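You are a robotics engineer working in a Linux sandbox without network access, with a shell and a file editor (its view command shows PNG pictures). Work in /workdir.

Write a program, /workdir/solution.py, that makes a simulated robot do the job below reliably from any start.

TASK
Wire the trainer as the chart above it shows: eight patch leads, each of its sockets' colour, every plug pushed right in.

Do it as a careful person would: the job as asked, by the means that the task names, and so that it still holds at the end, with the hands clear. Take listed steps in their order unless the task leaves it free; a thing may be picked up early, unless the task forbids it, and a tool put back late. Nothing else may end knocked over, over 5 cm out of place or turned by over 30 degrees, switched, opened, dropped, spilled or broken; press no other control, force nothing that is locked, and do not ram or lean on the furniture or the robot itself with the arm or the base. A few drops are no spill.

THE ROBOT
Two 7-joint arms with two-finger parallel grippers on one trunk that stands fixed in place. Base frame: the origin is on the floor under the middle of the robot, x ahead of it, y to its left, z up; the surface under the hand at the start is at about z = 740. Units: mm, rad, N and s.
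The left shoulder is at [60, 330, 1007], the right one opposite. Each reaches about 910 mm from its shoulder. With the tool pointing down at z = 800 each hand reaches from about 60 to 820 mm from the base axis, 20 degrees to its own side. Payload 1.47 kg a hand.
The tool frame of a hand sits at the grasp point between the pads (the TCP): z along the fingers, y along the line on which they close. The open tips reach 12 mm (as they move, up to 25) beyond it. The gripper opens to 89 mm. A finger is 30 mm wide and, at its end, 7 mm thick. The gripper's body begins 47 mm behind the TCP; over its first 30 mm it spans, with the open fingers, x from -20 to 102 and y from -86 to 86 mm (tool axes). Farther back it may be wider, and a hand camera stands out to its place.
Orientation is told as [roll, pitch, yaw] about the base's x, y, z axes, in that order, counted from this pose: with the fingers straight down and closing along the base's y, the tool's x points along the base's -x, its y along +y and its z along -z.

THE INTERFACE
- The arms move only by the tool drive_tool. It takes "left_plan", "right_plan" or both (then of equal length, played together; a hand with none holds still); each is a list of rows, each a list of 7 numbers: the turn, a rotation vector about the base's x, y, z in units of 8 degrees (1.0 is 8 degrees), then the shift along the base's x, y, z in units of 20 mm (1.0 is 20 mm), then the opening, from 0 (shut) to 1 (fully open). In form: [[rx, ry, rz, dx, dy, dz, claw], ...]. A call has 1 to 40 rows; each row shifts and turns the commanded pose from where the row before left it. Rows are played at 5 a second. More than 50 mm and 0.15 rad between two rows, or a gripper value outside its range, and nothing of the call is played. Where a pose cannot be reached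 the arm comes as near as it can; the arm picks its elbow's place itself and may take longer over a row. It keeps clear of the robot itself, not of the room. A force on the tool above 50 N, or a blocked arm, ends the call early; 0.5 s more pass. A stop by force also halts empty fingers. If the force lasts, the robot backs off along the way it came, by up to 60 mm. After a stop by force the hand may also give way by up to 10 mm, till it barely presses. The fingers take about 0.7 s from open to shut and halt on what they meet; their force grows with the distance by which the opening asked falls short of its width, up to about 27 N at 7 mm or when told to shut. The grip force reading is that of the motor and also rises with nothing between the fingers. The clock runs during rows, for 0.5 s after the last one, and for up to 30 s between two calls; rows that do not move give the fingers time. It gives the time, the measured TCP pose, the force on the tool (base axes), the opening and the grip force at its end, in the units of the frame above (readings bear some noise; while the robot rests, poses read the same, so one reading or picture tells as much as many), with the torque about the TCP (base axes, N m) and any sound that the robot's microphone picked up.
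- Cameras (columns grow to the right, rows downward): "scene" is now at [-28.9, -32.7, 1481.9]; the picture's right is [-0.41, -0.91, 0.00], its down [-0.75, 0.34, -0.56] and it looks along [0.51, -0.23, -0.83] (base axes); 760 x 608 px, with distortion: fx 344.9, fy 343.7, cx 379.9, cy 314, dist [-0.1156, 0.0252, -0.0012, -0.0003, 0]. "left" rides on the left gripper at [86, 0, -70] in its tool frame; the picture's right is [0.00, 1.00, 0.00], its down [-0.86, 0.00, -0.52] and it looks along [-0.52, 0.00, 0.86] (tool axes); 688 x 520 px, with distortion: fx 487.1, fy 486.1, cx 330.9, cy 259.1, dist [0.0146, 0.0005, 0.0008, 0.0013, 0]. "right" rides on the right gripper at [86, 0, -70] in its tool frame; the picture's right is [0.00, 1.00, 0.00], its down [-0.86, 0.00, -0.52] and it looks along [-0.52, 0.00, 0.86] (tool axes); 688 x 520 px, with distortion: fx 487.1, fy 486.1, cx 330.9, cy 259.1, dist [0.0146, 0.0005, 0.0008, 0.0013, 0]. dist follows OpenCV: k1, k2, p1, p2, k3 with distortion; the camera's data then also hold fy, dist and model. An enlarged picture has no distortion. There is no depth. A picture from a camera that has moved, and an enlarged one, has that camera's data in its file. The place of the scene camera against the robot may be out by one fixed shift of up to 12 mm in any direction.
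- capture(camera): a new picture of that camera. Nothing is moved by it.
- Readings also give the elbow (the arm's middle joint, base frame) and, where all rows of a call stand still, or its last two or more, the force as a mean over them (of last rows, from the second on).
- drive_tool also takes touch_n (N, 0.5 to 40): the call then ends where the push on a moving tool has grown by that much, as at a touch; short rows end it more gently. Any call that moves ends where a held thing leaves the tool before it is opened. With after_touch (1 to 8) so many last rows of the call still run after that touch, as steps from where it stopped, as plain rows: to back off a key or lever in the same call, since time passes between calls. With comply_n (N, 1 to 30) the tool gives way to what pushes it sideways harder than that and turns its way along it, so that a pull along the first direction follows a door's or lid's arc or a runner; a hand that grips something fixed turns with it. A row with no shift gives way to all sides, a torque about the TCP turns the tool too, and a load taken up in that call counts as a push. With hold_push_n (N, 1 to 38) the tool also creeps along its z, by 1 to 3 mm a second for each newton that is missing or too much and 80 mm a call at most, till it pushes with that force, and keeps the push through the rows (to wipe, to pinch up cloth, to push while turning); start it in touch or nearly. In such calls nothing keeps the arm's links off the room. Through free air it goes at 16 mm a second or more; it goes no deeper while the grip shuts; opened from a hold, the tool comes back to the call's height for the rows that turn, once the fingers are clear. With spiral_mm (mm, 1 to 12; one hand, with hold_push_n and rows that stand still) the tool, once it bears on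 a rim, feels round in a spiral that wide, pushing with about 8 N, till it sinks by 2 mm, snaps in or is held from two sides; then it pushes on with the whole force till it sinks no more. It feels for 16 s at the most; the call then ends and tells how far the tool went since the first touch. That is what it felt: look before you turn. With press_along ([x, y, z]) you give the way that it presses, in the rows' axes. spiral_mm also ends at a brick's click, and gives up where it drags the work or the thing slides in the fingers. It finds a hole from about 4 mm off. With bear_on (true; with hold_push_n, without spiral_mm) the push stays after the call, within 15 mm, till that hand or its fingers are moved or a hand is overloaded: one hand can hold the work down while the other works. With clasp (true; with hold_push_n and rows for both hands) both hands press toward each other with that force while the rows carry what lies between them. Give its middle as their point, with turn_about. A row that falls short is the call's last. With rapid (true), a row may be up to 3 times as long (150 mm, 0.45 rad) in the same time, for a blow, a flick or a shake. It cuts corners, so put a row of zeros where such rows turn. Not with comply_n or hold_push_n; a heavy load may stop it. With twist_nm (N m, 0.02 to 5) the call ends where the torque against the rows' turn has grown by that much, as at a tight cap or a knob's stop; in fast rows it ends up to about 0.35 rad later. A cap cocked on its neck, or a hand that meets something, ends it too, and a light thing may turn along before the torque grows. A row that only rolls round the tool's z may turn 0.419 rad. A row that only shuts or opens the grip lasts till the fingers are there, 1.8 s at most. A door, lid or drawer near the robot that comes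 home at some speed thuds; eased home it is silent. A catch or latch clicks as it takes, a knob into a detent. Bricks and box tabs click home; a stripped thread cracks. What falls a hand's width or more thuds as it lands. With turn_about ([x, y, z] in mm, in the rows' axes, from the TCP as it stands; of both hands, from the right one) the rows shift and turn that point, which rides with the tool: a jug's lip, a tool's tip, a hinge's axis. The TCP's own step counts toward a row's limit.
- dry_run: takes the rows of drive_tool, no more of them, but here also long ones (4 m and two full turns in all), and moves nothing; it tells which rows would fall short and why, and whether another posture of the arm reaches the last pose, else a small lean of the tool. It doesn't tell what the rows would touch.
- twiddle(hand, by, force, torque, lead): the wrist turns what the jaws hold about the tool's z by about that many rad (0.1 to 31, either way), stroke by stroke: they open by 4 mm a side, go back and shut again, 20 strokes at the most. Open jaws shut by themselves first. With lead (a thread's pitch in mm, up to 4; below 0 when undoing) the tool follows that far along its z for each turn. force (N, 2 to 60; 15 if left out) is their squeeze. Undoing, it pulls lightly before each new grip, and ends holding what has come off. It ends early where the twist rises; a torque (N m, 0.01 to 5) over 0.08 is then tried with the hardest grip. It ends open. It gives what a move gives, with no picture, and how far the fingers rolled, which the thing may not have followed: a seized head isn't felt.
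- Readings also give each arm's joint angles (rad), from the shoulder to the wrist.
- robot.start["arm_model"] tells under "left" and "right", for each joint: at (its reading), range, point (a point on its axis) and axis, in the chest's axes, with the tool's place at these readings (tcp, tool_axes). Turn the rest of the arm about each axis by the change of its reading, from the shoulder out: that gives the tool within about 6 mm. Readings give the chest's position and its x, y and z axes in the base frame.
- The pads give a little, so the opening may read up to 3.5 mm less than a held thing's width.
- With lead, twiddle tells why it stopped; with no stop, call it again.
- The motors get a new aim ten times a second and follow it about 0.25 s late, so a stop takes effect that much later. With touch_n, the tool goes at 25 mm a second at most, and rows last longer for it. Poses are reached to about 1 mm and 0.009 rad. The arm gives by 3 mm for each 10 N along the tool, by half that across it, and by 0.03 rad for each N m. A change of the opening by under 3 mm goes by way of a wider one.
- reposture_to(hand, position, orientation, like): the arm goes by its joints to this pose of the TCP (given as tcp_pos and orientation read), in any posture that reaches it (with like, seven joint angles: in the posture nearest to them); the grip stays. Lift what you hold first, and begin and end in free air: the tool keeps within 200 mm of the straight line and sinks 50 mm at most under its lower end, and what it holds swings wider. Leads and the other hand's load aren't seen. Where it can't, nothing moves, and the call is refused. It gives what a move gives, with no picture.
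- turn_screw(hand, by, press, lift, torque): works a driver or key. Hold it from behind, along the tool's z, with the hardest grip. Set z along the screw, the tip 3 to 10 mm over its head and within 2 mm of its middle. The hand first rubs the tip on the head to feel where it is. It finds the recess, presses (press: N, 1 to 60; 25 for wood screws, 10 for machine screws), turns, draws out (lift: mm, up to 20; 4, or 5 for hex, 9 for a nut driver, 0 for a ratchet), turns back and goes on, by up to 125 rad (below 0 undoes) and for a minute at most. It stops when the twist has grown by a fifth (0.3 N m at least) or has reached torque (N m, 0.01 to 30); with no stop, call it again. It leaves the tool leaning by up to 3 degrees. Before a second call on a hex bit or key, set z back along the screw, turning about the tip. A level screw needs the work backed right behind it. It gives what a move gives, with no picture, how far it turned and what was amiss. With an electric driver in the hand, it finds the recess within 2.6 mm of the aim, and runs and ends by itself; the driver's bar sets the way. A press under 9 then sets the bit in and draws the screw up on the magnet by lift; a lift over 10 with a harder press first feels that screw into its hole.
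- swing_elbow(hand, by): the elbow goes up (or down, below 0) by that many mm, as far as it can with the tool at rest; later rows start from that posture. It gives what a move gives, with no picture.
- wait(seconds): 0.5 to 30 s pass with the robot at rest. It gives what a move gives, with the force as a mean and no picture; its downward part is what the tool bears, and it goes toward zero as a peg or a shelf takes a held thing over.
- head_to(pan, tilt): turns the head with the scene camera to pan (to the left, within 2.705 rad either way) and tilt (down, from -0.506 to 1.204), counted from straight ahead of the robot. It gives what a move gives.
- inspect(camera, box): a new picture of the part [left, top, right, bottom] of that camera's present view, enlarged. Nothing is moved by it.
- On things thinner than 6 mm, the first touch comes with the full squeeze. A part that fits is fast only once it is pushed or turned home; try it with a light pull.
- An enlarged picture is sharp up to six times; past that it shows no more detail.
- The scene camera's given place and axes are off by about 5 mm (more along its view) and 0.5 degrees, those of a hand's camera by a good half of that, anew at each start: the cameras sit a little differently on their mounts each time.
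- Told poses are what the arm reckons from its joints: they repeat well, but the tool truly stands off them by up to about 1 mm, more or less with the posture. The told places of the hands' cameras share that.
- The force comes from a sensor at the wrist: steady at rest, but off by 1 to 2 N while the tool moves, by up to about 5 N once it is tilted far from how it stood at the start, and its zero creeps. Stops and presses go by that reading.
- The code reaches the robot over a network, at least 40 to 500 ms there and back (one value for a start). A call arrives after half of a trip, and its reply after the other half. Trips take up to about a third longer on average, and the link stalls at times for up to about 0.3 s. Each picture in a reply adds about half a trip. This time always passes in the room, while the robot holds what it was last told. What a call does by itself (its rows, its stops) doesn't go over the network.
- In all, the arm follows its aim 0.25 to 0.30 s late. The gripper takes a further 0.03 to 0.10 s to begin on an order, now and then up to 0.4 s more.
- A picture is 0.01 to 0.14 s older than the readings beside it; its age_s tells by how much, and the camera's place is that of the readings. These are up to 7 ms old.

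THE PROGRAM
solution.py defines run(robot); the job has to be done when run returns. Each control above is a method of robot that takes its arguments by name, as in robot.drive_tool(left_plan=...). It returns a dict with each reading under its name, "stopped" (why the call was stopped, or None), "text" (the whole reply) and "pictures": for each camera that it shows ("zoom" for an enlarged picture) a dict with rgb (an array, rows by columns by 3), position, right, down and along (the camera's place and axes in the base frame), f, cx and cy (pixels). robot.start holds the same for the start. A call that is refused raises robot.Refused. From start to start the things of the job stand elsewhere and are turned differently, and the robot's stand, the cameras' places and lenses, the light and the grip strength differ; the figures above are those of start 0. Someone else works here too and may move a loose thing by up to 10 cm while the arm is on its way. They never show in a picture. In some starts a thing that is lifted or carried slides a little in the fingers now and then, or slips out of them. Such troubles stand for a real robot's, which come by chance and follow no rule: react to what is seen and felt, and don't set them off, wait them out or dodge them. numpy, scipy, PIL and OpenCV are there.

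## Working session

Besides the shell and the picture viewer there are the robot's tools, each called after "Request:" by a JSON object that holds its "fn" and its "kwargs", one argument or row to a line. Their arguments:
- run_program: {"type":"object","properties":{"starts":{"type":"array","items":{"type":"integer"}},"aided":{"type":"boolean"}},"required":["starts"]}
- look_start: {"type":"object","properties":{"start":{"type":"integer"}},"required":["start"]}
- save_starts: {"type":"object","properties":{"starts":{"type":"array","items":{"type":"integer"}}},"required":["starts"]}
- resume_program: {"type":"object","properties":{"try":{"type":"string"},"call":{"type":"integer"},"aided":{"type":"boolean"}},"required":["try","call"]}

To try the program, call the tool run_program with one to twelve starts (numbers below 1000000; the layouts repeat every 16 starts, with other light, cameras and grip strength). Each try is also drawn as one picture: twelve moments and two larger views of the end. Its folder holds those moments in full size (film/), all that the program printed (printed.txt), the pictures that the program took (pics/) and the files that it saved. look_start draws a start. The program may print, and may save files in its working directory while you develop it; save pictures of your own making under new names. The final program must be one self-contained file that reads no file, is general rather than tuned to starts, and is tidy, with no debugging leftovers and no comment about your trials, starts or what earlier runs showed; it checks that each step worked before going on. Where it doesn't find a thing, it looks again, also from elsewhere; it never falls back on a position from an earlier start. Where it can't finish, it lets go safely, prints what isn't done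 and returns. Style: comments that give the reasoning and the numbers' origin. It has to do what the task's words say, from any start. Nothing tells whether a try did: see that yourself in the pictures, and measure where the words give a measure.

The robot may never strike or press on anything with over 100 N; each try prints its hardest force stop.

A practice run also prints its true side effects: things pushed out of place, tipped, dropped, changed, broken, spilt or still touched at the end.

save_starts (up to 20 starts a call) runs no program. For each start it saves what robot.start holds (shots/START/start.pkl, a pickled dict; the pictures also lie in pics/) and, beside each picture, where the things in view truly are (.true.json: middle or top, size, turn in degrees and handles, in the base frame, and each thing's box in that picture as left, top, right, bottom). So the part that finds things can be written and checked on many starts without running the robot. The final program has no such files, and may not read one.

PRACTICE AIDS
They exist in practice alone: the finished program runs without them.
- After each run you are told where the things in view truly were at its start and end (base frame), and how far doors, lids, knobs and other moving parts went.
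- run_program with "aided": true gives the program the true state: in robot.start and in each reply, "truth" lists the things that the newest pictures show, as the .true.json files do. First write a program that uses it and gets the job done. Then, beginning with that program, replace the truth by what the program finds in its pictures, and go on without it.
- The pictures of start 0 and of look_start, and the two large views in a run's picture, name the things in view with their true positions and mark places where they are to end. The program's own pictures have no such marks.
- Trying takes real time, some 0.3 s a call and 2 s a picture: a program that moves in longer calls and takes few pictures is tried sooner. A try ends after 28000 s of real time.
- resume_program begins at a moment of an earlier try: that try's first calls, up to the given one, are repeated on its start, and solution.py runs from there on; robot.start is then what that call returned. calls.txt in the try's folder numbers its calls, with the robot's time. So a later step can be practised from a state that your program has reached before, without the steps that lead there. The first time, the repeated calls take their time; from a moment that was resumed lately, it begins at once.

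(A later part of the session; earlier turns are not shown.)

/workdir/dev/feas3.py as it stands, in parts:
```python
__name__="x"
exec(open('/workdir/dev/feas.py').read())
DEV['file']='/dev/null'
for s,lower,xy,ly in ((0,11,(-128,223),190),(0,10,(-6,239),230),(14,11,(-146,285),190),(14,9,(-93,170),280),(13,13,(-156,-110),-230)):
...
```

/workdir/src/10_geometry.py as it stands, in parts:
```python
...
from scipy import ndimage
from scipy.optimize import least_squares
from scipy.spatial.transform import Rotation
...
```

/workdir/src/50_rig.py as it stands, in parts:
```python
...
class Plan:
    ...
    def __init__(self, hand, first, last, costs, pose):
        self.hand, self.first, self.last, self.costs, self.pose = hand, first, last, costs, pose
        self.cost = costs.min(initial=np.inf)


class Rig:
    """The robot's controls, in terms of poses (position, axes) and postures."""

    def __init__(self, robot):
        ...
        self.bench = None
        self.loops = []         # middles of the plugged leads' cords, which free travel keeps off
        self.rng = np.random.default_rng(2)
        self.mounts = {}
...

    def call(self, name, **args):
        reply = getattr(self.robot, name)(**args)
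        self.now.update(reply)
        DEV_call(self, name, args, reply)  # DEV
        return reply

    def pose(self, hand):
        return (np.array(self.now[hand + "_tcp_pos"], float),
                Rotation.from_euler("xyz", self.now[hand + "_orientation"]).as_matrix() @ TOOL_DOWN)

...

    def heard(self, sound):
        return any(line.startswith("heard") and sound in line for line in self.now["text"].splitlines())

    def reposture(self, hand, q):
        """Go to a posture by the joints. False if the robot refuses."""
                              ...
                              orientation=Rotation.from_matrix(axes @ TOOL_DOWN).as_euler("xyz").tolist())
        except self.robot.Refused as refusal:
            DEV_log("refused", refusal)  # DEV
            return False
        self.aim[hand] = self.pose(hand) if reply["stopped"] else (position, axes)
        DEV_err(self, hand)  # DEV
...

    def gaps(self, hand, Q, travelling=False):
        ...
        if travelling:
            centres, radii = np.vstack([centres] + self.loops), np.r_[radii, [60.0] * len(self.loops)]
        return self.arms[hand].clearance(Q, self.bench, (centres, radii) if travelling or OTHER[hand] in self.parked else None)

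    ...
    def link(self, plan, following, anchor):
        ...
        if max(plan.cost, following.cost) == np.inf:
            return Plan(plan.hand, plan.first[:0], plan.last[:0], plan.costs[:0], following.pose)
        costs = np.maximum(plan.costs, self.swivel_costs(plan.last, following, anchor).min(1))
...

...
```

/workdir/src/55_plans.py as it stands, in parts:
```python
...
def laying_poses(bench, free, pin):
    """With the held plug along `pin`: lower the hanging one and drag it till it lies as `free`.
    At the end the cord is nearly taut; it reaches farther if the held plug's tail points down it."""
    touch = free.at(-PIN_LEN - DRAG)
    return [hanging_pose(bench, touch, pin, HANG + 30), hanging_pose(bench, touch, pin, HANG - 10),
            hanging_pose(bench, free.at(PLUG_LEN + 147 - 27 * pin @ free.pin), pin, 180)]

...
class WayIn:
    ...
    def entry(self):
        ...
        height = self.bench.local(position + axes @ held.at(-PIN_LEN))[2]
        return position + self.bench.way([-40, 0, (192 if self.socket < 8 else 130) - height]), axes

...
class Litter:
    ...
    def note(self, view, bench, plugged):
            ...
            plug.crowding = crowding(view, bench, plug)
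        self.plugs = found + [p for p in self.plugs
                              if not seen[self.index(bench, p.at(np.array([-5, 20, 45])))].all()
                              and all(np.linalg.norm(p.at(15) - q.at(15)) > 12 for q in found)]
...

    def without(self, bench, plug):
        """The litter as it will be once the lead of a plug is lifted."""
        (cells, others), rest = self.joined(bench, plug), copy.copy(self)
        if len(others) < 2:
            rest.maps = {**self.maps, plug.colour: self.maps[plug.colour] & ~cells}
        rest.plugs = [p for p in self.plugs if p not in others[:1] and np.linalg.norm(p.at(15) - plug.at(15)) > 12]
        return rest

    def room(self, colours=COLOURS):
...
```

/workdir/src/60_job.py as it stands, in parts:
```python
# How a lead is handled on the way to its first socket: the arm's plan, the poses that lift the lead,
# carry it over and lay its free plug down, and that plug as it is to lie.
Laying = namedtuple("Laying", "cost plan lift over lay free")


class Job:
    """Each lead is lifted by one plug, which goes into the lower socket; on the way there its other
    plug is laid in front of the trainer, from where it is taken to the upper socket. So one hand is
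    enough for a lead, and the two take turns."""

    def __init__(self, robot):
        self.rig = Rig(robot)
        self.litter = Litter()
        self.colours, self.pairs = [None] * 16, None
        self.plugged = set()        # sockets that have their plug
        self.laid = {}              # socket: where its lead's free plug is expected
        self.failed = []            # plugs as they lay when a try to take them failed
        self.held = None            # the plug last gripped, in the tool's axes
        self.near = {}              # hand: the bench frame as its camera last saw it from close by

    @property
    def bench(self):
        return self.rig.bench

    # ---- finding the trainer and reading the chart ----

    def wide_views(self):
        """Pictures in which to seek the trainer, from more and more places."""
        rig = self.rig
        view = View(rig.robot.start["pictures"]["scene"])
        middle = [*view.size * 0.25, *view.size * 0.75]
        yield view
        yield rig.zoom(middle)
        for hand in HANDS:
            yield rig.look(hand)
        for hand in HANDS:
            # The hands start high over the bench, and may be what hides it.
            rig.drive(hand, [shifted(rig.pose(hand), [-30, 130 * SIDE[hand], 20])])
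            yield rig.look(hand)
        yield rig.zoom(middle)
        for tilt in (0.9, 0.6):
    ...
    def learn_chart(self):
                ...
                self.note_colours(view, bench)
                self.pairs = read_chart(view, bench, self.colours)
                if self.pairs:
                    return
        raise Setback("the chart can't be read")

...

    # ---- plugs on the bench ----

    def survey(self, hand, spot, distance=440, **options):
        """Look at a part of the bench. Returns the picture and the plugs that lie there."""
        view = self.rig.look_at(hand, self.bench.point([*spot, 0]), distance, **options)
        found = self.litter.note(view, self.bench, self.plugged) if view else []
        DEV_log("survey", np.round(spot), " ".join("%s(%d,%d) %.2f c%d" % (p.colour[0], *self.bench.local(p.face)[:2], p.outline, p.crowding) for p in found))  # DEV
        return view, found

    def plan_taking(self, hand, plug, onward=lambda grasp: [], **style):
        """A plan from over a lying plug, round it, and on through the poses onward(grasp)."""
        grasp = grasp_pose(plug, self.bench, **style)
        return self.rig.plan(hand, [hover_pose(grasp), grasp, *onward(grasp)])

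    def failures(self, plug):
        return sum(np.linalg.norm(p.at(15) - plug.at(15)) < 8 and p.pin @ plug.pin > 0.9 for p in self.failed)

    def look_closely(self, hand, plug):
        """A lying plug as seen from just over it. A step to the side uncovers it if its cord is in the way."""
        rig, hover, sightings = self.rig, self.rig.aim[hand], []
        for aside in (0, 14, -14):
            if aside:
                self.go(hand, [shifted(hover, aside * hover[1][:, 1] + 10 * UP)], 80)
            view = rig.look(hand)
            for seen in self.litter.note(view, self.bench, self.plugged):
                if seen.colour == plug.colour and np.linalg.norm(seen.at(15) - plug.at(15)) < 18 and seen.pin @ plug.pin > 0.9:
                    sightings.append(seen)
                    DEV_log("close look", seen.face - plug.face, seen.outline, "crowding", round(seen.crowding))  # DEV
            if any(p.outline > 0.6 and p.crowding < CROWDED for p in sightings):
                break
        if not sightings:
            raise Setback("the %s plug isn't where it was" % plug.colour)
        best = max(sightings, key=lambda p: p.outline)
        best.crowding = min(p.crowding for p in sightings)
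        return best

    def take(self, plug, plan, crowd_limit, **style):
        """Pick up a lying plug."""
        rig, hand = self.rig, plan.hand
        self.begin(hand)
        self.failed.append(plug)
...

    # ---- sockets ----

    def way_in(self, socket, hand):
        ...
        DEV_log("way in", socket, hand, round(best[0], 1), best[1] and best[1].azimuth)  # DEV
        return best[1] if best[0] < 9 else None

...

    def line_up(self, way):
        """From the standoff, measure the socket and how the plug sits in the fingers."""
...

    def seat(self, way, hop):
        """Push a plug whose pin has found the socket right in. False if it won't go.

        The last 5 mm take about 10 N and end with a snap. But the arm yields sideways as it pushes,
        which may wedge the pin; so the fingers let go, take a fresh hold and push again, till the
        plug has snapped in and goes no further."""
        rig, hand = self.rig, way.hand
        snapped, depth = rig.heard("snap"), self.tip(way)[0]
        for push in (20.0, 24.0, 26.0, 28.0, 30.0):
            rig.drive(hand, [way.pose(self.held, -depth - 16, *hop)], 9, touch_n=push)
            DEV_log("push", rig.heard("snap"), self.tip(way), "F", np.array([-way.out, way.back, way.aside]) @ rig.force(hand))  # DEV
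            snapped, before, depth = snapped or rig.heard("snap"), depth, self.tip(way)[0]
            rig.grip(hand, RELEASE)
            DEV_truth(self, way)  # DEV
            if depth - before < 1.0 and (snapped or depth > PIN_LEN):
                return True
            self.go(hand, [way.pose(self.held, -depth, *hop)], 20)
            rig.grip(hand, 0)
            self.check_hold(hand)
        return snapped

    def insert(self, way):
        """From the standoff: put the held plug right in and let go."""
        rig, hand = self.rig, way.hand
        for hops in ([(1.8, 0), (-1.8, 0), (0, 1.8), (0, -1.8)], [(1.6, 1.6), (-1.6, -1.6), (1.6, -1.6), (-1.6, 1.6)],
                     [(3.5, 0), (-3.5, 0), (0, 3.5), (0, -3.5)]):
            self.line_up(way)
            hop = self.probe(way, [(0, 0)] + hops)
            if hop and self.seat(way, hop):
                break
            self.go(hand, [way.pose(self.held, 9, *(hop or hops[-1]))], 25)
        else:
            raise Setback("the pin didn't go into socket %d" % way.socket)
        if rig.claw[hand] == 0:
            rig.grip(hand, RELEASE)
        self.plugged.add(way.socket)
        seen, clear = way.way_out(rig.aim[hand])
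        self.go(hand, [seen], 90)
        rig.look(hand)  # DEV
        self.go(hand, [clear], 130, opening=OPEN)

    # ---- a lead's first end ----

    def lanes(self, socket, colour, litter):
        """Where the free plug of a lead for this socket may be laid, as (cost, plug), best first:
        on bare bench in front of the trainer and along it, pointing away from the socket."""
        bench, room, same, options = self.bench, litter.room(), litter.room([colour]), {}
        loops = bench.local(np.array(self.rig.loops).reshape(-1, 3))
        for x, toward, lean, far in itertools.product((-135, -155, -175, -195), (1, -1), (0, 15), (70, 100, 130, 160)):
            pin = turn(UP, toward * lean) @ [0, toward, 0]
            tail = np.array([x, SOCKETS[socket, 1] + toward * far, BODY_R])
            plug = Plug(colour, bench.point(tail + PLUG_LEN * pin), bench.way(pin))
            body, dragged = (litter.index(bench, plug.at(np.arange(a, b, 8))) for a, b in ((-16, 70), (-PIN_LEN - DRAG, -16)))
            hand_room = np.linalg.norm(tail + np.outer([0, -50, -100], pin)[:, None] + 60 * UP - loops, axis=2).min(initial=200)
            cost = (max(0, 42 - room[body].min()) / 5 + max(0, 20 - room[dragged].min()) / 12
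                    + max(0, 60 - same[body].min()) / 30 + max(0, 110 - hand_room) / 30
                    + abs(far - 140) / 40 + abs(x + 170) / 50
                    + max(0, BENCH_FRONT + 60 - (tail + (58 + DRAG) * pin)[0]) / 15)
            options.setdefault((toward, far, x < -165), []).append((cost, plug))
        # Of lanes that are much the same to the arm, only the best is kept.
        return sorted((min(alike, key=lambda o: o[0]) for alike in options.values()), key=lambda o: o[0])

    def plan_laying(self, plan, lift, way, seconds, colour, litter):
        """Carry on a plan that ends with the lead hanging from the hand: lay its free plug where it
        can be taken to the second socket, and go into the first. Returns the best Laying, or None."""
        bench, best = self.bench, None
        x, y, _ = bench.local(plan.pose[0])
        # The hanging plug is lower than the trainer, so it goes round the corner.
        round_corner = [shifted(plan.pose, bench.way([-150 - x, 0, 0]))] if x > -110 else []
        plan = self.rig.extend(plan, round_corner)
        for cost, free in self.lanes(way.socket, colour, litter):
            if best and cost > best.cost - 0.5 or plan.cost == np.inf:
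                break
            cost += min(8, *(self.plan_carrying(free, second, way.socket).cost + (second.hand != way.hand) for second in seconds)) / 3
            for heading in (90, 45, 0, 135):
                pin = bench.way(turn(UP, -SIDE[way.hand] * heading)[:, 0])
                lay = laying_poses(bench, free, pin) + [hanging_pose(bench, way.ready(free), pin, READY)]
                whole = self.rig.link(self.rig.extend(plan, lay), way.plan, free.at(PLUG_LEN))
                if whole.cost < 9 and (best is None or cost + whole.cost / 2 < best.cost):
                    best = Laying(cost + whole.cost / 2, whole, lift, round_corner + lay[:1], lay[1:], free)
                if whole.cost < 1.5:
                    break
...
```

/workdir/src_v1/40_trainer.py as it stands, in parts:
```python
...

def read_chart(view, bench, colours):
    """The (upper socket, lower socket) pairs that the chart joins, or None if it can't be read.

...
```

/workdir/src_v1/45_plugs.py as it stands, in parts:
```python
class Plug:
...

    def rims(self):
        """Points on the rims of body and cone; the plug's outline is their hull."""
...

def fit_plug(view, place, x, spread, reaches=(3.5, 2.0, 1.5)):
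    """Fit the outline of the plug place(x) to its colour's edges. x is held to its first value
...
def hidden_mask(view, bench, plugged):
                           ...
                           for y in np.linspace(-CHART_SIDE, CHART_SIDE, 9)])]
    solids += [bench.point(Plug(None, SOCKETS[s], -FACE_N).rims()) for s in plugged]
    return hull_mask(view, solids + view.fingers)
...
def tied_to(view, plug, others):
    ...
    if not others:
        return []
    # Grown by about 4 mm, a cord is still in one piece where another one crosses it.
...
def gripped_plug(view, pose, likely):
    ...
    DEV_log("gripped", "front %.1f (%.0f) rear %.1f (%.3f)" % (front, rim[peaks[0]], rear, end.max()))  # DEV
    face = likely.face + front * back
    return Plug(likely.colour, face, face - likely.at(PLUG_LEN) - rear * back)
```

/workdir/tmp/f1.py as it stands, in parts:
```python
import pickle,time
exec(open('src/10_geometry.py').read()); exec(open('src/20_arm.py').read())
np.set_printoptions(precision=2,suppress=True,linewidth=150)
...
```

View /workdir/tmp/a.png

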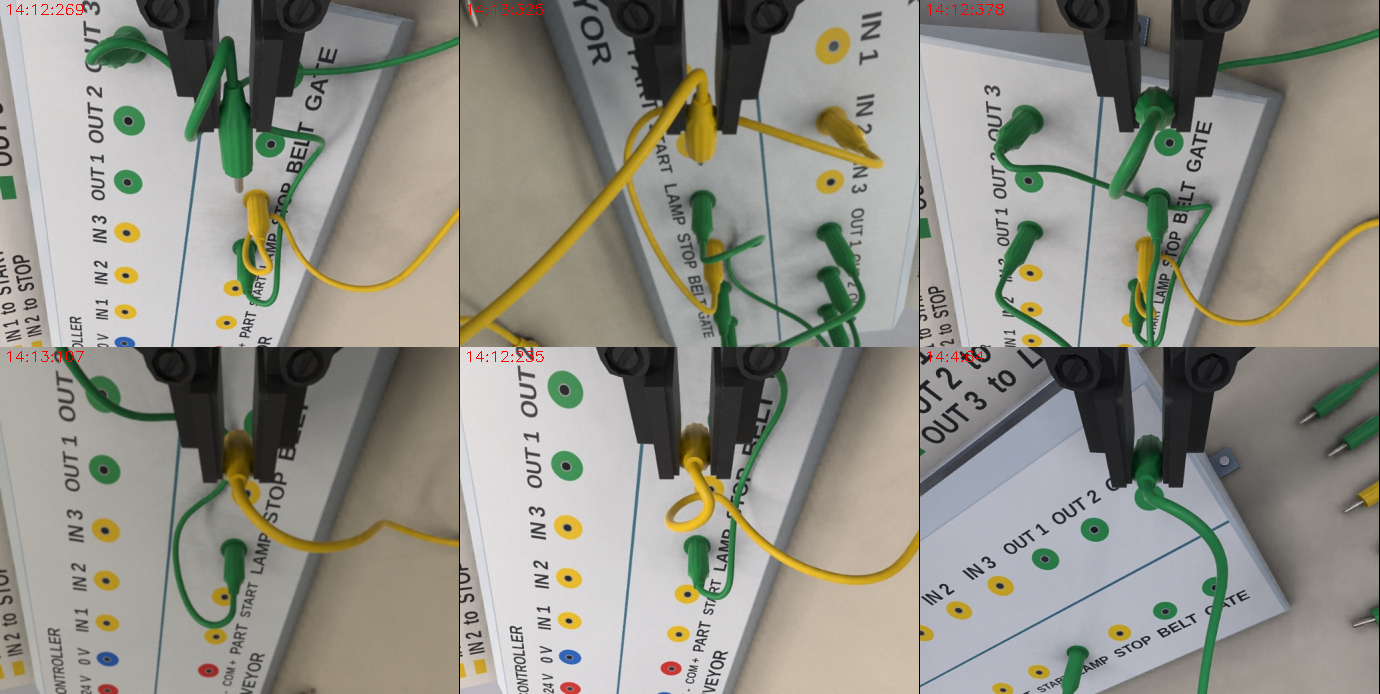

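```bash
cd /workdir; cp -r src src_v2; python - <<'EOF'
import re
def sub(f,a,b,n=1):
    s=open(f).read(); assert s.count(a)>=1,(f,a); 
    if n==1: assert s.count(a)==1,(f,a,s.count(a))
    open(f,'w').write(s.replace(a,b))
sub('src/10_geometry.py','from scipy.optimize import least_squares','from scipy.optimize import least_squares, linear_sum_assignment')
f='src/45_plugs.py'
sub(f,'''    def rims(self):''','''    def matches(self, other, within=12.0):
        """Whether two sightings are of the same plug. Neighbours lie at least 13 mm apart."""
        return (self.colour == other.colour and self.pin @ other.pin > 0.9
                and np.linalg.norm(self.at(15) - other.at(15)) < within)

    def rims(self):''')
sub(f,'''def fit_plug(view''','''def seated_plug(bench, socket, colour=None):
    return Plug(colour, bench.point(SOCKETS[socket]), bench.way(-FACE_N))


def coloured(view, plug, colours):
    """The share of a plug's body that has one of these colours in a picture. Its front half is left
    out, since a socket's ring would show there."""
    side = unit(np.cross(plug.pin, plug.face - view.eye))
    points = plug.at(np.arange(18.0, BODY_LEN, 2))[:, None] + np.arange(-4, 5, 2)[:, None] * side
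    return view.sample(np.max([view.colours()[c] for c in colours], axis=0), points).mean()


def fit_plug(view''')
sub(f,'''[bench.point(Plug(None, SOCKETS[s], -FACE_N).rims()) for s in plugged]''','''[seated_plug(bench, s).rims() for s in plugged]''')
sub(f,'''    face = likely.face + front * back
''','''    # A plug that has swung round shows neither arc well, and its body stands out past the fingertips.
    swung = Plug(likely.colour, pose[0] + 56 * pose[1][:, 2], pose[1][:, 2])
    DEV_log("swung", coloured(view, swung, [likely.colour]))  # DEV
    if rim[peaks[0]] * end.max() < 2 and coloured(view, swung, [likely.colour]) > 0.5:
        return None
    face = likely.face + front * back
''')
f='src/50_rig.py'
sub(f,'''        self.loops = []         # middles of the plugged leads' cords, which free travel keeps off
''','''        self.cords = np.zeros((0, 4))       # spheres round the plugged leads, which free travel keeps off
        self.sounds = ""                    # what has been heard since this was last emptied
''')
sub(f,'''        reply = getattr(self.robot, name)(**args)
        self.now.update(reply)
''','''        try:
            reply = getattr(self.robot, name)(**args)
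        except self.robot.Refused as refusal:
            DEV_log("refused", refusal)  # DEV
            raise Setback("%s was refused: %s" % (name, refusal))
        self.now.update(reply)
        self.sounds += "".join(line for line in reply["text"].splitlines() if line.startswith("heard"))
''')
sub(f,'''    def heard(self, sound):
        return any(line.startswith("heard") and sound in line for line in self.now["text"].splitlines())

''','')
sub(f,'''        except self.robot.Refused as refusal:
            DEV_log("refused", refusal)  # DEV
            return False
''','''        except Setback:
            return False
''')
sub(f,'''np.vstack([centres] + self.loops), np.r_[radii, [60.0] * len(self.loops)]''','''np.vstack([centres, self.cords[:, :3]]), np.r_[radii, self.cords[:, 3]]''')
sub(f,'''        self.cost = costs.min(initial=np.inf)
''','''        self.cost = costs.min(initial=np.inf)

    @classmethod
    def none(cls, hand):
        return cls(hand, np.zeros((0, 7)), np.zeros((0, 7)), np.zeros(0), None)
''')
sub(f,'''            return Plan(plan.hand, plan.first[:0], plan.last[:0], plan.costs[:0], following.pose)''','''            return Plan.none(plan.hand)''')
f='src/55_plans.py'
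sub(f,'''    At the end the cord is nearly taut; it reaches farther if the held plug's tail points down it."""''','''    Held 180 mm high, the cord is just taut 145 mm from the lying plug's tail."""''')
sub(f,'''free.at(PLUG_LEN + 147 - 27 * pin @ free.pin)''','''free.at(PLUG_LEN + 145)''')
sub(f,'''(192 if self.socket < 8 else 130) - height''','''(192 if self.socket < 8 else 130) - height''')
sub(f,'''        self.plugs = found + [p for p in self.plugs
''','''        self.plugs = found + [p for p in self.plugs
''')
sub(f,'''    def without(self, bench, plug):
        """The litter as it will be once the lead of a plug is lifted."""
        (cells, others), rest = self.joined(bench, plug), copy.copy(self)
        if len(others) < 2:
            rest.maps = {**self.maps, plug.colour: self.maps[plug.colour] & ~cells}
        rest.plugs = [p for p in self.plugs if p not in others[:1] and np.linalg.norm(p.at(15) - plug.at(15)) > 12]
        return rest
''','''    def without(self, bench, plug, mates=1):
        """The litter as it will be once a plug's lead is lifted, with `mates` more plugs on the bench."""
        (cells, others), rest = self.joined(bench, plug), copy.copy(self)
        # More plugs than that mean that another lead touches this one, and can't be told from it.
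        if len(others) <= mates:
            rest.maps = {**self.maps, plug.colour: self.maps[plug.colour] & ~cells}
        rest.plugs = [p for p in self.plugs if p not in others[:mates] and not p.matches(plug)]
        return rest

    def add(self, bench, plug):
        """Enter a plug that has been laid down but not yet seen."""
        self.maps[plug.colour][self.index(bench, plug.at(np.arange(-PIN_LEN, 100, self.CELL)))] = True
''')
EOF
grep -n "130) - height" src/55_plans.py; sed -n 1,12p src/55_plans.py
```

```text
88:        return position + self.bench.way([-40, 0, (192 if self.socket < 8 else 130) - height]), axes
# The fingers meet a plug at 60 degrees: steeper, the gripper would touch the trainer's face when
# the plug is in; flatter, the camera would touch the bench when it is picked up.
SLANT = 60.0
GRIP_BEHIND = 19.0      # the fingertip's middle behind the plug's face: 6 mm spare at the socket
OPEN, RELEASE = 26.0, 17.0      # openings that fit between a lead's plugs, and between sockets
CROWDED = 30.0          # square mm of other leads under the fingers: about a third of a crossing cord
HANG = 287.0            # how far a plug is lifted when the lead's other pin leaves the bench
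ARC = 26.0              # the cord arcs out of a level plug, and hangs this far behind its tail
READY = 150.0           # the height at which the hand has room to swivel over the bench
DRAG = 70.0             # a plug dragged by a little more than its length lies in line with the pull
```

```bash
cd /workdir; python - <<'EOF'
old=open('src_v2/60_job.py').read()
def part(a,b): return old[old.index(a):old.index(b)]
head='''# How a lead is handled on the way to its first socket: the arm's plan, the poses that lift the lead,
# carry it over and lay its free plug down, and that plug as it is to lie.
Laying = namedtuple("Laying", "cost plan lift over lay free")


class Lead:
    """One line of the chart."""

    def __init__(self, upper, lower, colour):
        self.upper, self.lower, self.colour = upper, lower, colour
        self.free = None        # its plug on the bench, as last seen or as it was laid
        self.setbacks = 0

    def covers(self, socket):
        """Once finished, a lead hangs in a loop over the lower row, as far as one column beyond its
        upper socket. A plug put in there afterwards would pinch the cord."""
        return min(self.lower, self.upper + 7) <= socket <= max(self.lower, self.upper + 9)

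    def span(self, bench):
        """The stretch of bench, from right to left, over which it lies with its lower plug in."""
        return sorted([SOCKETS[self.lower, 1], bench.local(self.free.face)[1]])


class Job:
    """Each lead is lifted by one plug, which goes into the lower socket; on the way there its other
    plug is laid in front of the trainer, from where it is later taken to the upper socket. So one
    hand is enough for a lead, and the two take turns."""

    def __init__(self, robot):
        self.rig = Rig(robot)
        self.litter = Litter()
        self.colours, self.leads = [None] * 16, []
        self.plugged = set()        # sockets that have their plug
        self.begun = []             # leads in the order in which they were laid out
        self.failed = []            # plugs as they lay when a try to take them failed
        self.held = None            # the plug last gripped, in the tool's axes
        self.near = {}              # hand: the bench frame as its camera last saw it from close by
        self.trouble = None         # the last setback

    @property
    def bench(self):
        return self.rig.bench

    def anchor(self, lead):
        """The socket of a lead that has just one plug in, else None."""
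        ends = self.plugged & {lead.upper, lead.lower}
        return ends.pop() if len(ends) == 1 else None

    def waiting(self, colour=None):
        return [lead for lead in self.begun if self.anchor(lead) is not None and colour in (None, lead.colour)]

    def owned(self, plug):
        return any(plug.matches(lead.free) for lead in self.waiting())

    def set_plugged(self, sockets):
        """A cord arcs out of its plug, and a finished lead's loop stands about 85 mm off the face."""
        self.plugged = sockets
        spheres = [(SOCKETS[s] + 60 * FACE_N, 40) for s in sockets] + [
            ((SOCKETS[lead.upper] + SOCKETS[lead.lower]) / 2 + [-85, 0, 25], 60)
            for lead in self.leads if {lead.upper, lead.lower} <= sockets]
        self.rig.cords = np.array([[*self.bench.point(centre), radius] for centre, radius in spheres]).reshape(-1, 4)

'''
find=part('    # ---- finding the trainer','    # ---- plugs on the bench')
find=find.replace('''                self.pairs = read_chart(view, bench, self.colours)
                if self.pairs:
                    return
''','''                self.leads = [Lead(upper, lower, self.colours[lower]) for upper, lower in read_chart(view, bench, self.colours)]
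                if self.leads:
                    return
''')
bench='''    # ---- plugs on the bench ----

    def survey(self, hand, spot, distance=440, **options):
        """Look at a part of the bench. Returns the picture and the plugs that lie there."""
        view = self.rig.look_at(hand, self.bench.point([*spot, 0]), distance, **options)
        found = self.litter.note(view, self.bench, self.plugged) if view else []
        DEV_log("survey", np.round(spot), " ".join("%s(%d,%d) %.2f c%d" % (p.colour[0], *self.bench.local(p.face)[:2], p.outline, p.crowding) for p in found))  # DEV
        return view, found

    def hand_room(self, pose):
        """How far the gripper and its camera stay from the plugs that are in, and their cords' first stretch."""
        centres, radii = map(np.array, zip(*Arm.HAND_BALLS))
        plugs = self.bench.point(SOCKETS[list(self.plugged), None] + np.outer([20, 40, 60], FACE_N)).reshape(-1, 1, 3)
        return (np.linalg.norm(pose[0] + centres @ pose[1].T - plugs, axis=2) - radii).min(initial=np.inf)

    def plan_taking(self, hand, plug, onward=lambda grasp: [], **style):
        """A plan from over a lying plug, round it, and on through the poses onward(grasp)."""
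        grasp = grasp_pose(plug, self.bench, **style)
        if min(self.hand_room(shifted(grasp, height * UP)) for height in (0, 35, 70)) < 12:
            return Plan.none(hand)
        return self.rig.plan(hand, [hover_pose(grasp), grasp, *onward(grasp)])

    def failures(self, plug):
        return sum(plug.matches(p, 8) for p in self.failed)

    def look_closely(self, hand, plug):
        """A lying plug as seen from just over it. Its own cord may stand up between it and the camera;
        a step to the side then uncovers it, and the earlier picture tells what really lies against it."""
        rig, hover, best, crowding = self.rig, self.rig.aim[hand], None, np.inf
        for aside in (0, 14, -14):
            if aside:
                self.go(hand, [shifted(hover, aside * hover[1][:, 1] + 10 * UP)], 80)
            view = rig.look(hand)
            for seen in self.litter.note(view, self.bench, self.plugged):
                if seen.matches(plug, 18):
                    best = seen if best is None or seen.outline > best.outline else best
                    crowding = min(crowding, seen.crowding, plug.crowding if seen.matches(plug, 4) else np.inf)
                    DEV_log("close look", seen.face - plug.face, seen.outline, "crowding", round(seen.crowding))  # DEV
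            if best and best.outline > 0.6 and crowding < CROWDED:
                break
        if best:
            best.crowding = crowding
        elif coloured(view, plug, [plug.colour]) < 0.9:
            raise Setback("the %s plug isn't where it was" % plug.colour)
        return best or plug

    def take(self, plug, plan, crowd_limit, **style):
        """Pick up a lying plug."""
        rig, hand = self.rig, plan.hand
        self.begin(hand)
        self.failed.append(plug)
        opening = OPEN + 0.6 * abs(style.get("twist", 0))
        if abs(rig.width(hand) - opening) > 3:
            rig.grip(hand, opening)
        if not rig.travel(hand, plan.first, plan.costs):
            raise Setback("no way to the %s plug" % plug.colour)
        plug = self.look_closely(hand, plug)
        if plug.crowding > crowd_limit:
            raise Setback("another lead lies against the %s plug" % plug.colour)
        grasp = grasp_pose(plug, self.bench, **style)
        # Straight down, so that the camera doesn't shove the plug along by its cord.
        # The last stretch, a little more than the height of two plugs, is felt for.
        self.go(hand, [shifted(grasp, 75 * UP), shifted(grasp, 28 * UP)], 110)
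        if rig.drive(hand, [shifted(grasp, 8 * UP)], 25, touch_n=4.0):
            rig.drive(hand, [shifted(grasp, -5 * UP)], 15, touch_n=2.0)
        DEV_log("touch", rig.pose(hand)[0] - grasp[0])  # DEV
        if rig.pose(hand)[0][2] - grasp[0][2] > 5.5:
            raise Setback("the fingers came down on something")
        rig.look(hand)  # DEV
        rig.grip(hand, 0)
        # On the cone they would close further, and on a plug and a cord less far.
        if not 11.2 < rig.width(hand) < 14:
            rig.grip(hand, opening)
            raise Setback("the fingers didn't close on the %s plug alone" % plug.colour)
        self.failed.pop()
        self.held = usual_hold(plug.colour, style.get("slant", SLANT))

    def lanes(self, lead, socket, litter):
        """Where a lead's free plug may be laid while the other is in this socket, as (cost, plug),
        best first: on bare bench in front of the trainer and along it, pointing away from the socket."""
        bench, room, same, options = self.bench, litter.room(), litter.room([lead.colour]), {}
        kin = [other.free.face for other in self.waiting(lead.colour) if other is not lead]
        # A lead that has to wait lies farthest out, and on no other lead.
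        waits = any(lead.covers(s) for s in set(range(8, 16)) - self.plugged - {lead.lower})
        for x, toward, lean, far in itertools.product((-150, -170, -190, -210), (1, -1), (0, 15), (70, 100, 130, 160)):
            pin = turn(UP, toward * lean) @ [0, toward, 0]
            tail = np.array([x, SOCKETS[socket, 1] + toward * far, BODY_R])
            plug = Plug(lead.colour, bench.point(tail + PLUG_LEN * pin), bench.way(pin))
            body, dragged = (litter.index(bench, plug.at(np.arange(a, b, 8))) for a, b in ((-16, 70), (-PIN_LEN - DRAG, -16)))
            cord = litter.index(bench, bench.point(np.linspace(tail, [-110, SOCKETS[socket, 1], 0], 20)))
            cost = (max(0, 42 - room[body].min()) / 5 + max(0, 20 - room[dragged].min()) / 12
                    + max(0, 60 - same[body].min()) / 30 + sum(max(0, 100 - np.linalg.norm(plug.face - p)) / 25 for p in kin)
                    + max(0, 60 - self.hand_room(grasp_pose(plug, bench))) / 15
                    + max(0, BENCH_FRONT + 40 - (tail + (PLUG_LEN + PIN_LEN + DRAG) * pin)[0]) / 15
                    # At 205 mm from tail to tail the cord has too little slack to curl up behind the plug.
                    + abs(np.linalg.norm(tail - SOCKETS[socket] - PLUG_LEN * FACE_N) - 205) / 22
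                    + ((x + 210) / 40 + max(0, 15 - room[cord].min()) / 10 if waits else abs(x + 180) / 60))
            options.setdefault((toward, far, x < -180), []).append((cost, plug))
        # Of lanes that are much the same to the arm, only the best is kept.
        return sorted((min(alike, key=lambda o: o[0]) for alike in options.values()), key=lambda o: o[0])

    def places(self, hand, plug, least):
        """Where a loose plug may be moved to, as (cost, plug): at a hand's side of the trainer, at least
        so far from where it lies, clear of other leads and pointing away from that side."""
        bench, room, found = self.bench, self.litter.room(), []
        for x, y, swing in itertools.product(range(-190, -60, 30), range(40, 400, 30), (0, -20, 20, -45, 45, -90, 90, 135, -135, 180)):
            place = Plug(plug.colour, bench.point([x, y * SIDE[hand], BODY_R]), turn(UP, swing) @ plug.pin)
            away = np.linalg.norm(place.face - plug.face)
            if (x < -125 or y > 230) and away >= least and bench.local(place.at(PLUG_LEN))[0] > BENCH_FRONT + 40:
                clear = room[self.litter.index(bench, place.at(np.arange(-10, 50, 10)))].min()
                found.append((away / 120 + max(0, 40 - clear) / 5 + 2 * (1 + bench.way([0, SIDE[hand], 0]) @ place.pin), place))
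        return found

    @staticmethod
    def least_turned(places, pin):
        """The places in order, for a plug that now points along `pin`."""
        pin = unit(pin * [1, 1, 0])
        return [p for _, p in sorted(places, key=lambda o: o[0] + np.arccos(np.clip(o[1].pin @ pin, -1, 1)))]

    def put_down(self, hand, grasp):
        """Lower the held plug from just over this pose, let it go and back off."""
        rig = self.rig
        rig.drive(hand, [shifted(grasp, -3 * UP)], 20, touch_n=2.0)
        rig.grip(hand, OPEN)
        self.go(hand, [shifted(rig.aim[hand], 60 * UP), hover_pose(grasp)], 120)

    def move_plug(self, hand, plug, places, usable):
        """Take a plug by any grip that reaches it, and lay it at the best of the places at which
        usable(place) holds. Returns it as it was laid, or None if there is no way."""
        # Upright fingers keep the camera well off the cord.
        styles = sorted((abs(slant - 85) / 30 + abs(twist) / 12, slant, twist)
                        for slant in (60, 75, 90, 105, 120) for twist in (0, -15, 15, -30, 30))
        styles = list(itertools.islice((dict(slant=s, twist=t) for _, s, t in styles
                                        if self.plan_taking(hand, plug, slant=s, twist=t).cost < 7), 4))
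        places = filter(usable, self.least_turned(places, plug.pin)[:24]) if styles else ()
        for place, style in ((p, s) for p in itertools.islice(places, 4) for s in styles):
            # Closing fingers turn the plug square to themselves, so the twist isn't put down with it.
            target = grasp_pose(place, self.bench, style["slant"])

            def onward(grasp):
                return [shifted(grasp, 60 * UP), shifted(target, 60 * UP), shifted(target, 16 * UP)]

            plan = self.plan_taking(hand, plug, onward, **style)
            if plan.cost < 7:
                DEV_log("move plug", plug.colour, self.bench.local(plug.face), "to", self.bench.local(place.face), place.pin, style, plan.cost)  # DEV
                self.take(plug, plan, np.inf, **style)
                self.go(hand, onward(self.rig.aim[hand]), 120)
                self.put_down(hand, target)
                return place
        return None

    def set_aside(self, hand, lead):
        """Lay the held plug on the bench, in front of the trainer."""
        rig, bench, anchor = self.rig, self.bench, self.anchor(lead)
        pose = rig.pose(hand)
        x, _, z = bench.local(pose[0])
        clear = [shifted(pose, bench.way(30 * FACE_N)), shifted(pose, bench.way([min(-20, -170 - x), 0, max(20, 180 - z)]))]
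        lanes = self.lanes(lead, lead.lower if anchor is None else anchor, self.litter)
        for place in self.least_turned(lanes, pose[1] @ self.held.pin + 2 * pose[1][:, 2]):
            for slant in (SLANT, 75):
                target = grasp_pose(place, bench, slant)
                poses = clear + [shifted(target, 80 * UP), shifted(target, 28 * UP)]
                if rig.can_drive(hand, poses):
                    lead.free = place
                    self.go(hand, poses, 100)
                    self.put_down(hand, target)
                    return
        # The hand can't be turned to lay it flat: it lets go as low as it gets.
        lead.free = Plug(lead.colour, clear[-1][0], pose[1] @ self.held.pin)
        self.go(hand, clear, 100)
        rig.drive(hand, [shifted(clear[-1], -bench.local(clear[-1][0])[2] * UP)], 25, touch_n=3.0)
        rig.grip(hand, OPEN)

'''
sock=part('    # ---- sockets ----','    def seat(self')
sock=sock.replace('''    def line_up(self, way):''','''    def line_up(self, way):''')
sock+='''    def seat(self, way, hop):
        """Push a plug whose pin has found the socket right in, and let go.

        The last 5 mm take about 10 N and end with a snap. But the arm yields sideways as it pushes,
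        which may wedge the pin, and the fingers slide along the plug till their corners meet the
        face, 6 mm on. Then they let go, take a fresh hold further back and push again."""
        rig, hand = self.rig, way.hand
        for push in (20.0, 24.0, 26.0, 28.0, 30.0):
            if rig.drive(hand, [way.pose(self.held, -self.tip(way)[0] - 16, *hop)], 9, touch_n=push):
                rig.drive(hand, [way.pose(self.held, -self.tip(way)[0], *hop)], 20)
            depth, snapped = self.tip(way)[0], "snap" in rig.sounds
            DEV_log("push", snapped, self.tip(way), "F", np.array([-way.out, way.back, way.aside]) @ rig.force(hand))  # DEV
            on_face = depth > PIN_LEN + 4.3
            if on_face and not snapped and push == 20:
                break       # the pin may be beside the socket, so the plug mustn't be let go
            rig.grip(hand, RELEASE)
            DEV_truth(self, way)  # DEV
            if snapped and (not on_face or push == 30):
                return
            self.go(hand, [way.pose(self.held, -min(depth, PIN_LEN - 1), *hop)], 20)
            rig.grip(hand, 0)
            self.check_hold(hand)
        raise Setback("the %s plug didn't snap into socket %d" % (self.held.colour, way.socket))

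    def insert(self, way):
        """From the standoff: put the held plug right in and let go."""
        rig, hand = self.rig, way.hand
        # The socket takes a pin from a little under 2 mm off.
        for hops in ([(1.8, 0), (-1.8, 0), (0, 1.8), (0, -1.8)], [(1.6, 1.6), (-1.6, -1.6), (1.6, -1.6), (-1.6, 1.6)],
                     [(3.5, 0), (-3.5, 0), (0, 3.5), (0, -3.5)]):
            self.line_up(way)
            rig.sounds = ""
            hop = self.probe(way, [(0, 0)] + hops)
            if hop:
                break
        else:
            raise Setback("the pin didn't go into socket %d" % way.socket)
        self.seat(way, hop)
        self.set_plugged(self.plugged | {way.socket})
        seen, clear = way.way_out(rig.aim[hand])
        self.go(hand, [seen], 90)
        rig.look(hand)  # DEV
        self.go(hand, [clear], 130, opening=OPEN)

    def unplug(self, way, plan):
        rig, hand = self.rig, way.hand
        self.begin(hand)
        self.held = usual_hold(self.colours[way.socket])
        way.hole = self.near.get(hand, self.bench).point(SOCKETS[way.socket])
        seated = way.pose(self.held, -PIN_LEN)
        rig.grip(hand, RELEASE + 3)
        if not rig.travel(hand, plan.first, plan.costs):
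            raise Setback("no way to socket %d" % way.socket)
        self.go(hand, way.way_out(seated)[:1], 100)
        self.go(hand, [seated], 25, touch_n=6.0)
        rig.grip(hand, 0)
        self.set_plugged(self.plugged - {way.socket})
        self.check_hold(hand)
        self.go(hand, [way.pose(self.held, 12)], 20)
        self.check_hold(hand)

    def check_sockets(self):
        """Look down on the trainer, and strike off the sockets that have lost their plug.
        A cord may pass for a plug in one picture, but a plug doesn't pass for bare face."""
        self.rig.sounds, lost = "", set()
        for hand in self.at_work():
            self.begin(hand)
            view = self.rig.look_at(hand, self.bench.point([-20, 30 * SIDE[hand], FACE_Z]), 380, (15, 5, 25))
            if view:
                plugs = {s: seated_plug(self.bench, s) for s in self.plugged}
                DEV_log("sockets", " ".join("%d:%.2f" % (s, coloured(view, p, COLOURS)) for s, p in plugs.items()))  # DEV
                lost = {s for s, p in plugs.items() if view.shows(p.at(25), 10) and coloured(view, p, COLOURS) < 0.45}
                break
        self.set_plugged(self.plugged - lost)

'''
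first='''    # ---- a lead's first end ----

    def plan_laying(self, lead, plan, lift, way, seconds, litter):
        """Carry on a plan that ends with the lead hanging from the hand: lay its free plug where it
        can be taken to the second socket, and go into the first. Returns the best Laying, or None."""
        bench, best = self.bench, None
        x = bench.local(plan.pose[0])[0]
        # The hanging plug is lower than the trainer and its cords, so it goes round the corner.
        round_corner = [shifted(plan.pose, bench.way([-150 - x, 0, 0]))] if x > -110 else []
        plan = self.rig.extend(plan, round_corner)
        for cost, free in self.lanes(lead, way.socket, litter):
            if best and cost > best.cost - 0.5 or plan.cost == np.inf:
                break
            cost += min(8, *(self.plan_carrying(free, second, way.socket).cost + (second.hand != way.hand) for second in seconds)) / 3
            # The hand is headed halfway between the wall and the middle if it can be: from there
            # it swivels to the socket without putting a curl in the cord.
            for heading in HEADINGS:
                pin = bench.way(turn(UP, -SIDE[way.hand] * heading)[:, 0])
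                lay = laying_poses(bench, free, pin) + [hanging_pose(bench, way.ready(free), pin, READY)]
                whole = self.rig.link(self.rig.extend(plan, lay), way.plan, free.at(PLUG_LEN))
                if whole.cost < 9 and (best is None or cost + whole.cost / 2 < best.cost):
                    best = Laying(cost + whole.cost / 2, whole, lift, round_corner + lay[:1], lay[1:], free)
                if whole.cost < 2:
                    break
        return best

    def plan_lead(self, lead, plug, way, seconds):
        """The Laying for a lead that is taken by this lying plug, or None."""
        bench = self.bench
        # Lifted from straight above, the other plug leaves the bench without a swing. Where the
        # reach is too short for that, the hand keeps nearer to the robot.
        mate = (self.litter.joined(bench, plug)[1] + [plug])[0]
        for inward in (0, 70, 140):
            below = mate.face - bench.way([inward, 0, 0])
            lift = [shifted(grasp_pose(plug, bench), 50 * UP)] + [
                hanging_pose(bench, below, plug.pin, HANG + h) for h in (-80, 30)]
            plan = self.plan_taking(way.hand, plug, lambda grasp: lift)
            if plan.cost < 6:
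                return self.plan_laying(lead, plan, lift, way, seconds, self.litter.without(bench, plug))
        return None

    def lay_and_insert(self, lead, laying, way):
        """With a plug in the hand: lift its lead, lay the other plug down and put this one in."""
        hand, lead.free = way.hand, laying.free
        self.begun = [other for other in self.begun if other is not lead] + [lead]
        self.go(hand, laying.lift, 140, gently=True)
        self.go(hand, laying.over, 150, gently=True)
        self.go(hand, laying.lay, 110)
        self.litter.add(self.bench, laying.free)
        self.rig.swivel(way.plan, laying.free.at(PLUG_LEN))
        self.insert(way)

    def loose_plugs(self, hand, lead):
        """The plugs of a lead's colour that belong to no plugged lead, in one part of the bench after another."""
        side = SIDE[hand]
        spots = [(-40, 290 * side), (60, 330 * side), (-150, 330 * side), (-130, 0), (-60, 520 * side), (-110, -230 * side)]
        if lead.free:       # a lead was on its way to the socket
            spots.insert(0, (-140, (SOCKETS[lead.lower, 1] + self.bench.local(lead.free.face)[1]) / 2))
        for spot in spots:
            self.begin(hand)
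            found = self.survey(hand, spot)[1]
            for other in self.waiting(lead.colour):
                if not any(other.free.matches(p) for p in self.litter.plugs):
                    self.find_free_plug(other)
            found = [p for p in found if p.colour == lead.colour and p.outline > 0.62 and not self.owned(p)]
            if found:
                yield found

    def first_end(self, lead):
        way = self.ways_in(lead.lower, HANDS[int(SOCKETS[lead.lower, 1] < 0)])[0]
        seconds = self.ways_in(lead.upper, way.hand)

        def trouble(plug):
            # A lead whose plugs are both free lies on top. Those near the sockets go first,
            # as that clears the strip where free plugs are laid.
            x, y = self.bench.local(plug.face)[:2]
            return (min(plug.crowding, 100) / 10 + 6 * (1 - plug.outline) + 4 * self.failures(plug)
                    + sum(min(p.crowding, 60) / 25 for p in self.litter.joined(self.bench, plug)[1][:1])
                    + abs(y) / 200 + max(0, x + 100) / 100)

        for found in self.loose_plugs(way.hand, lead):
            best = (np.inf, None, None)
            for plug in sorted(found, key=trouble):
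                if plug.crowding <= CROWDED and self.failures(plug) < 2 and trouble(plug) < best[0] - 1:
                    laying = self.plan_lead(lead, plug, way, seconds)
                    if laying and trouble(plug) + laying.cost / 2 < best[0]:
                        best = (trouble(plug) + laying.cost / 2, plug, laying)
            _, plug, laying = best
            if laying:
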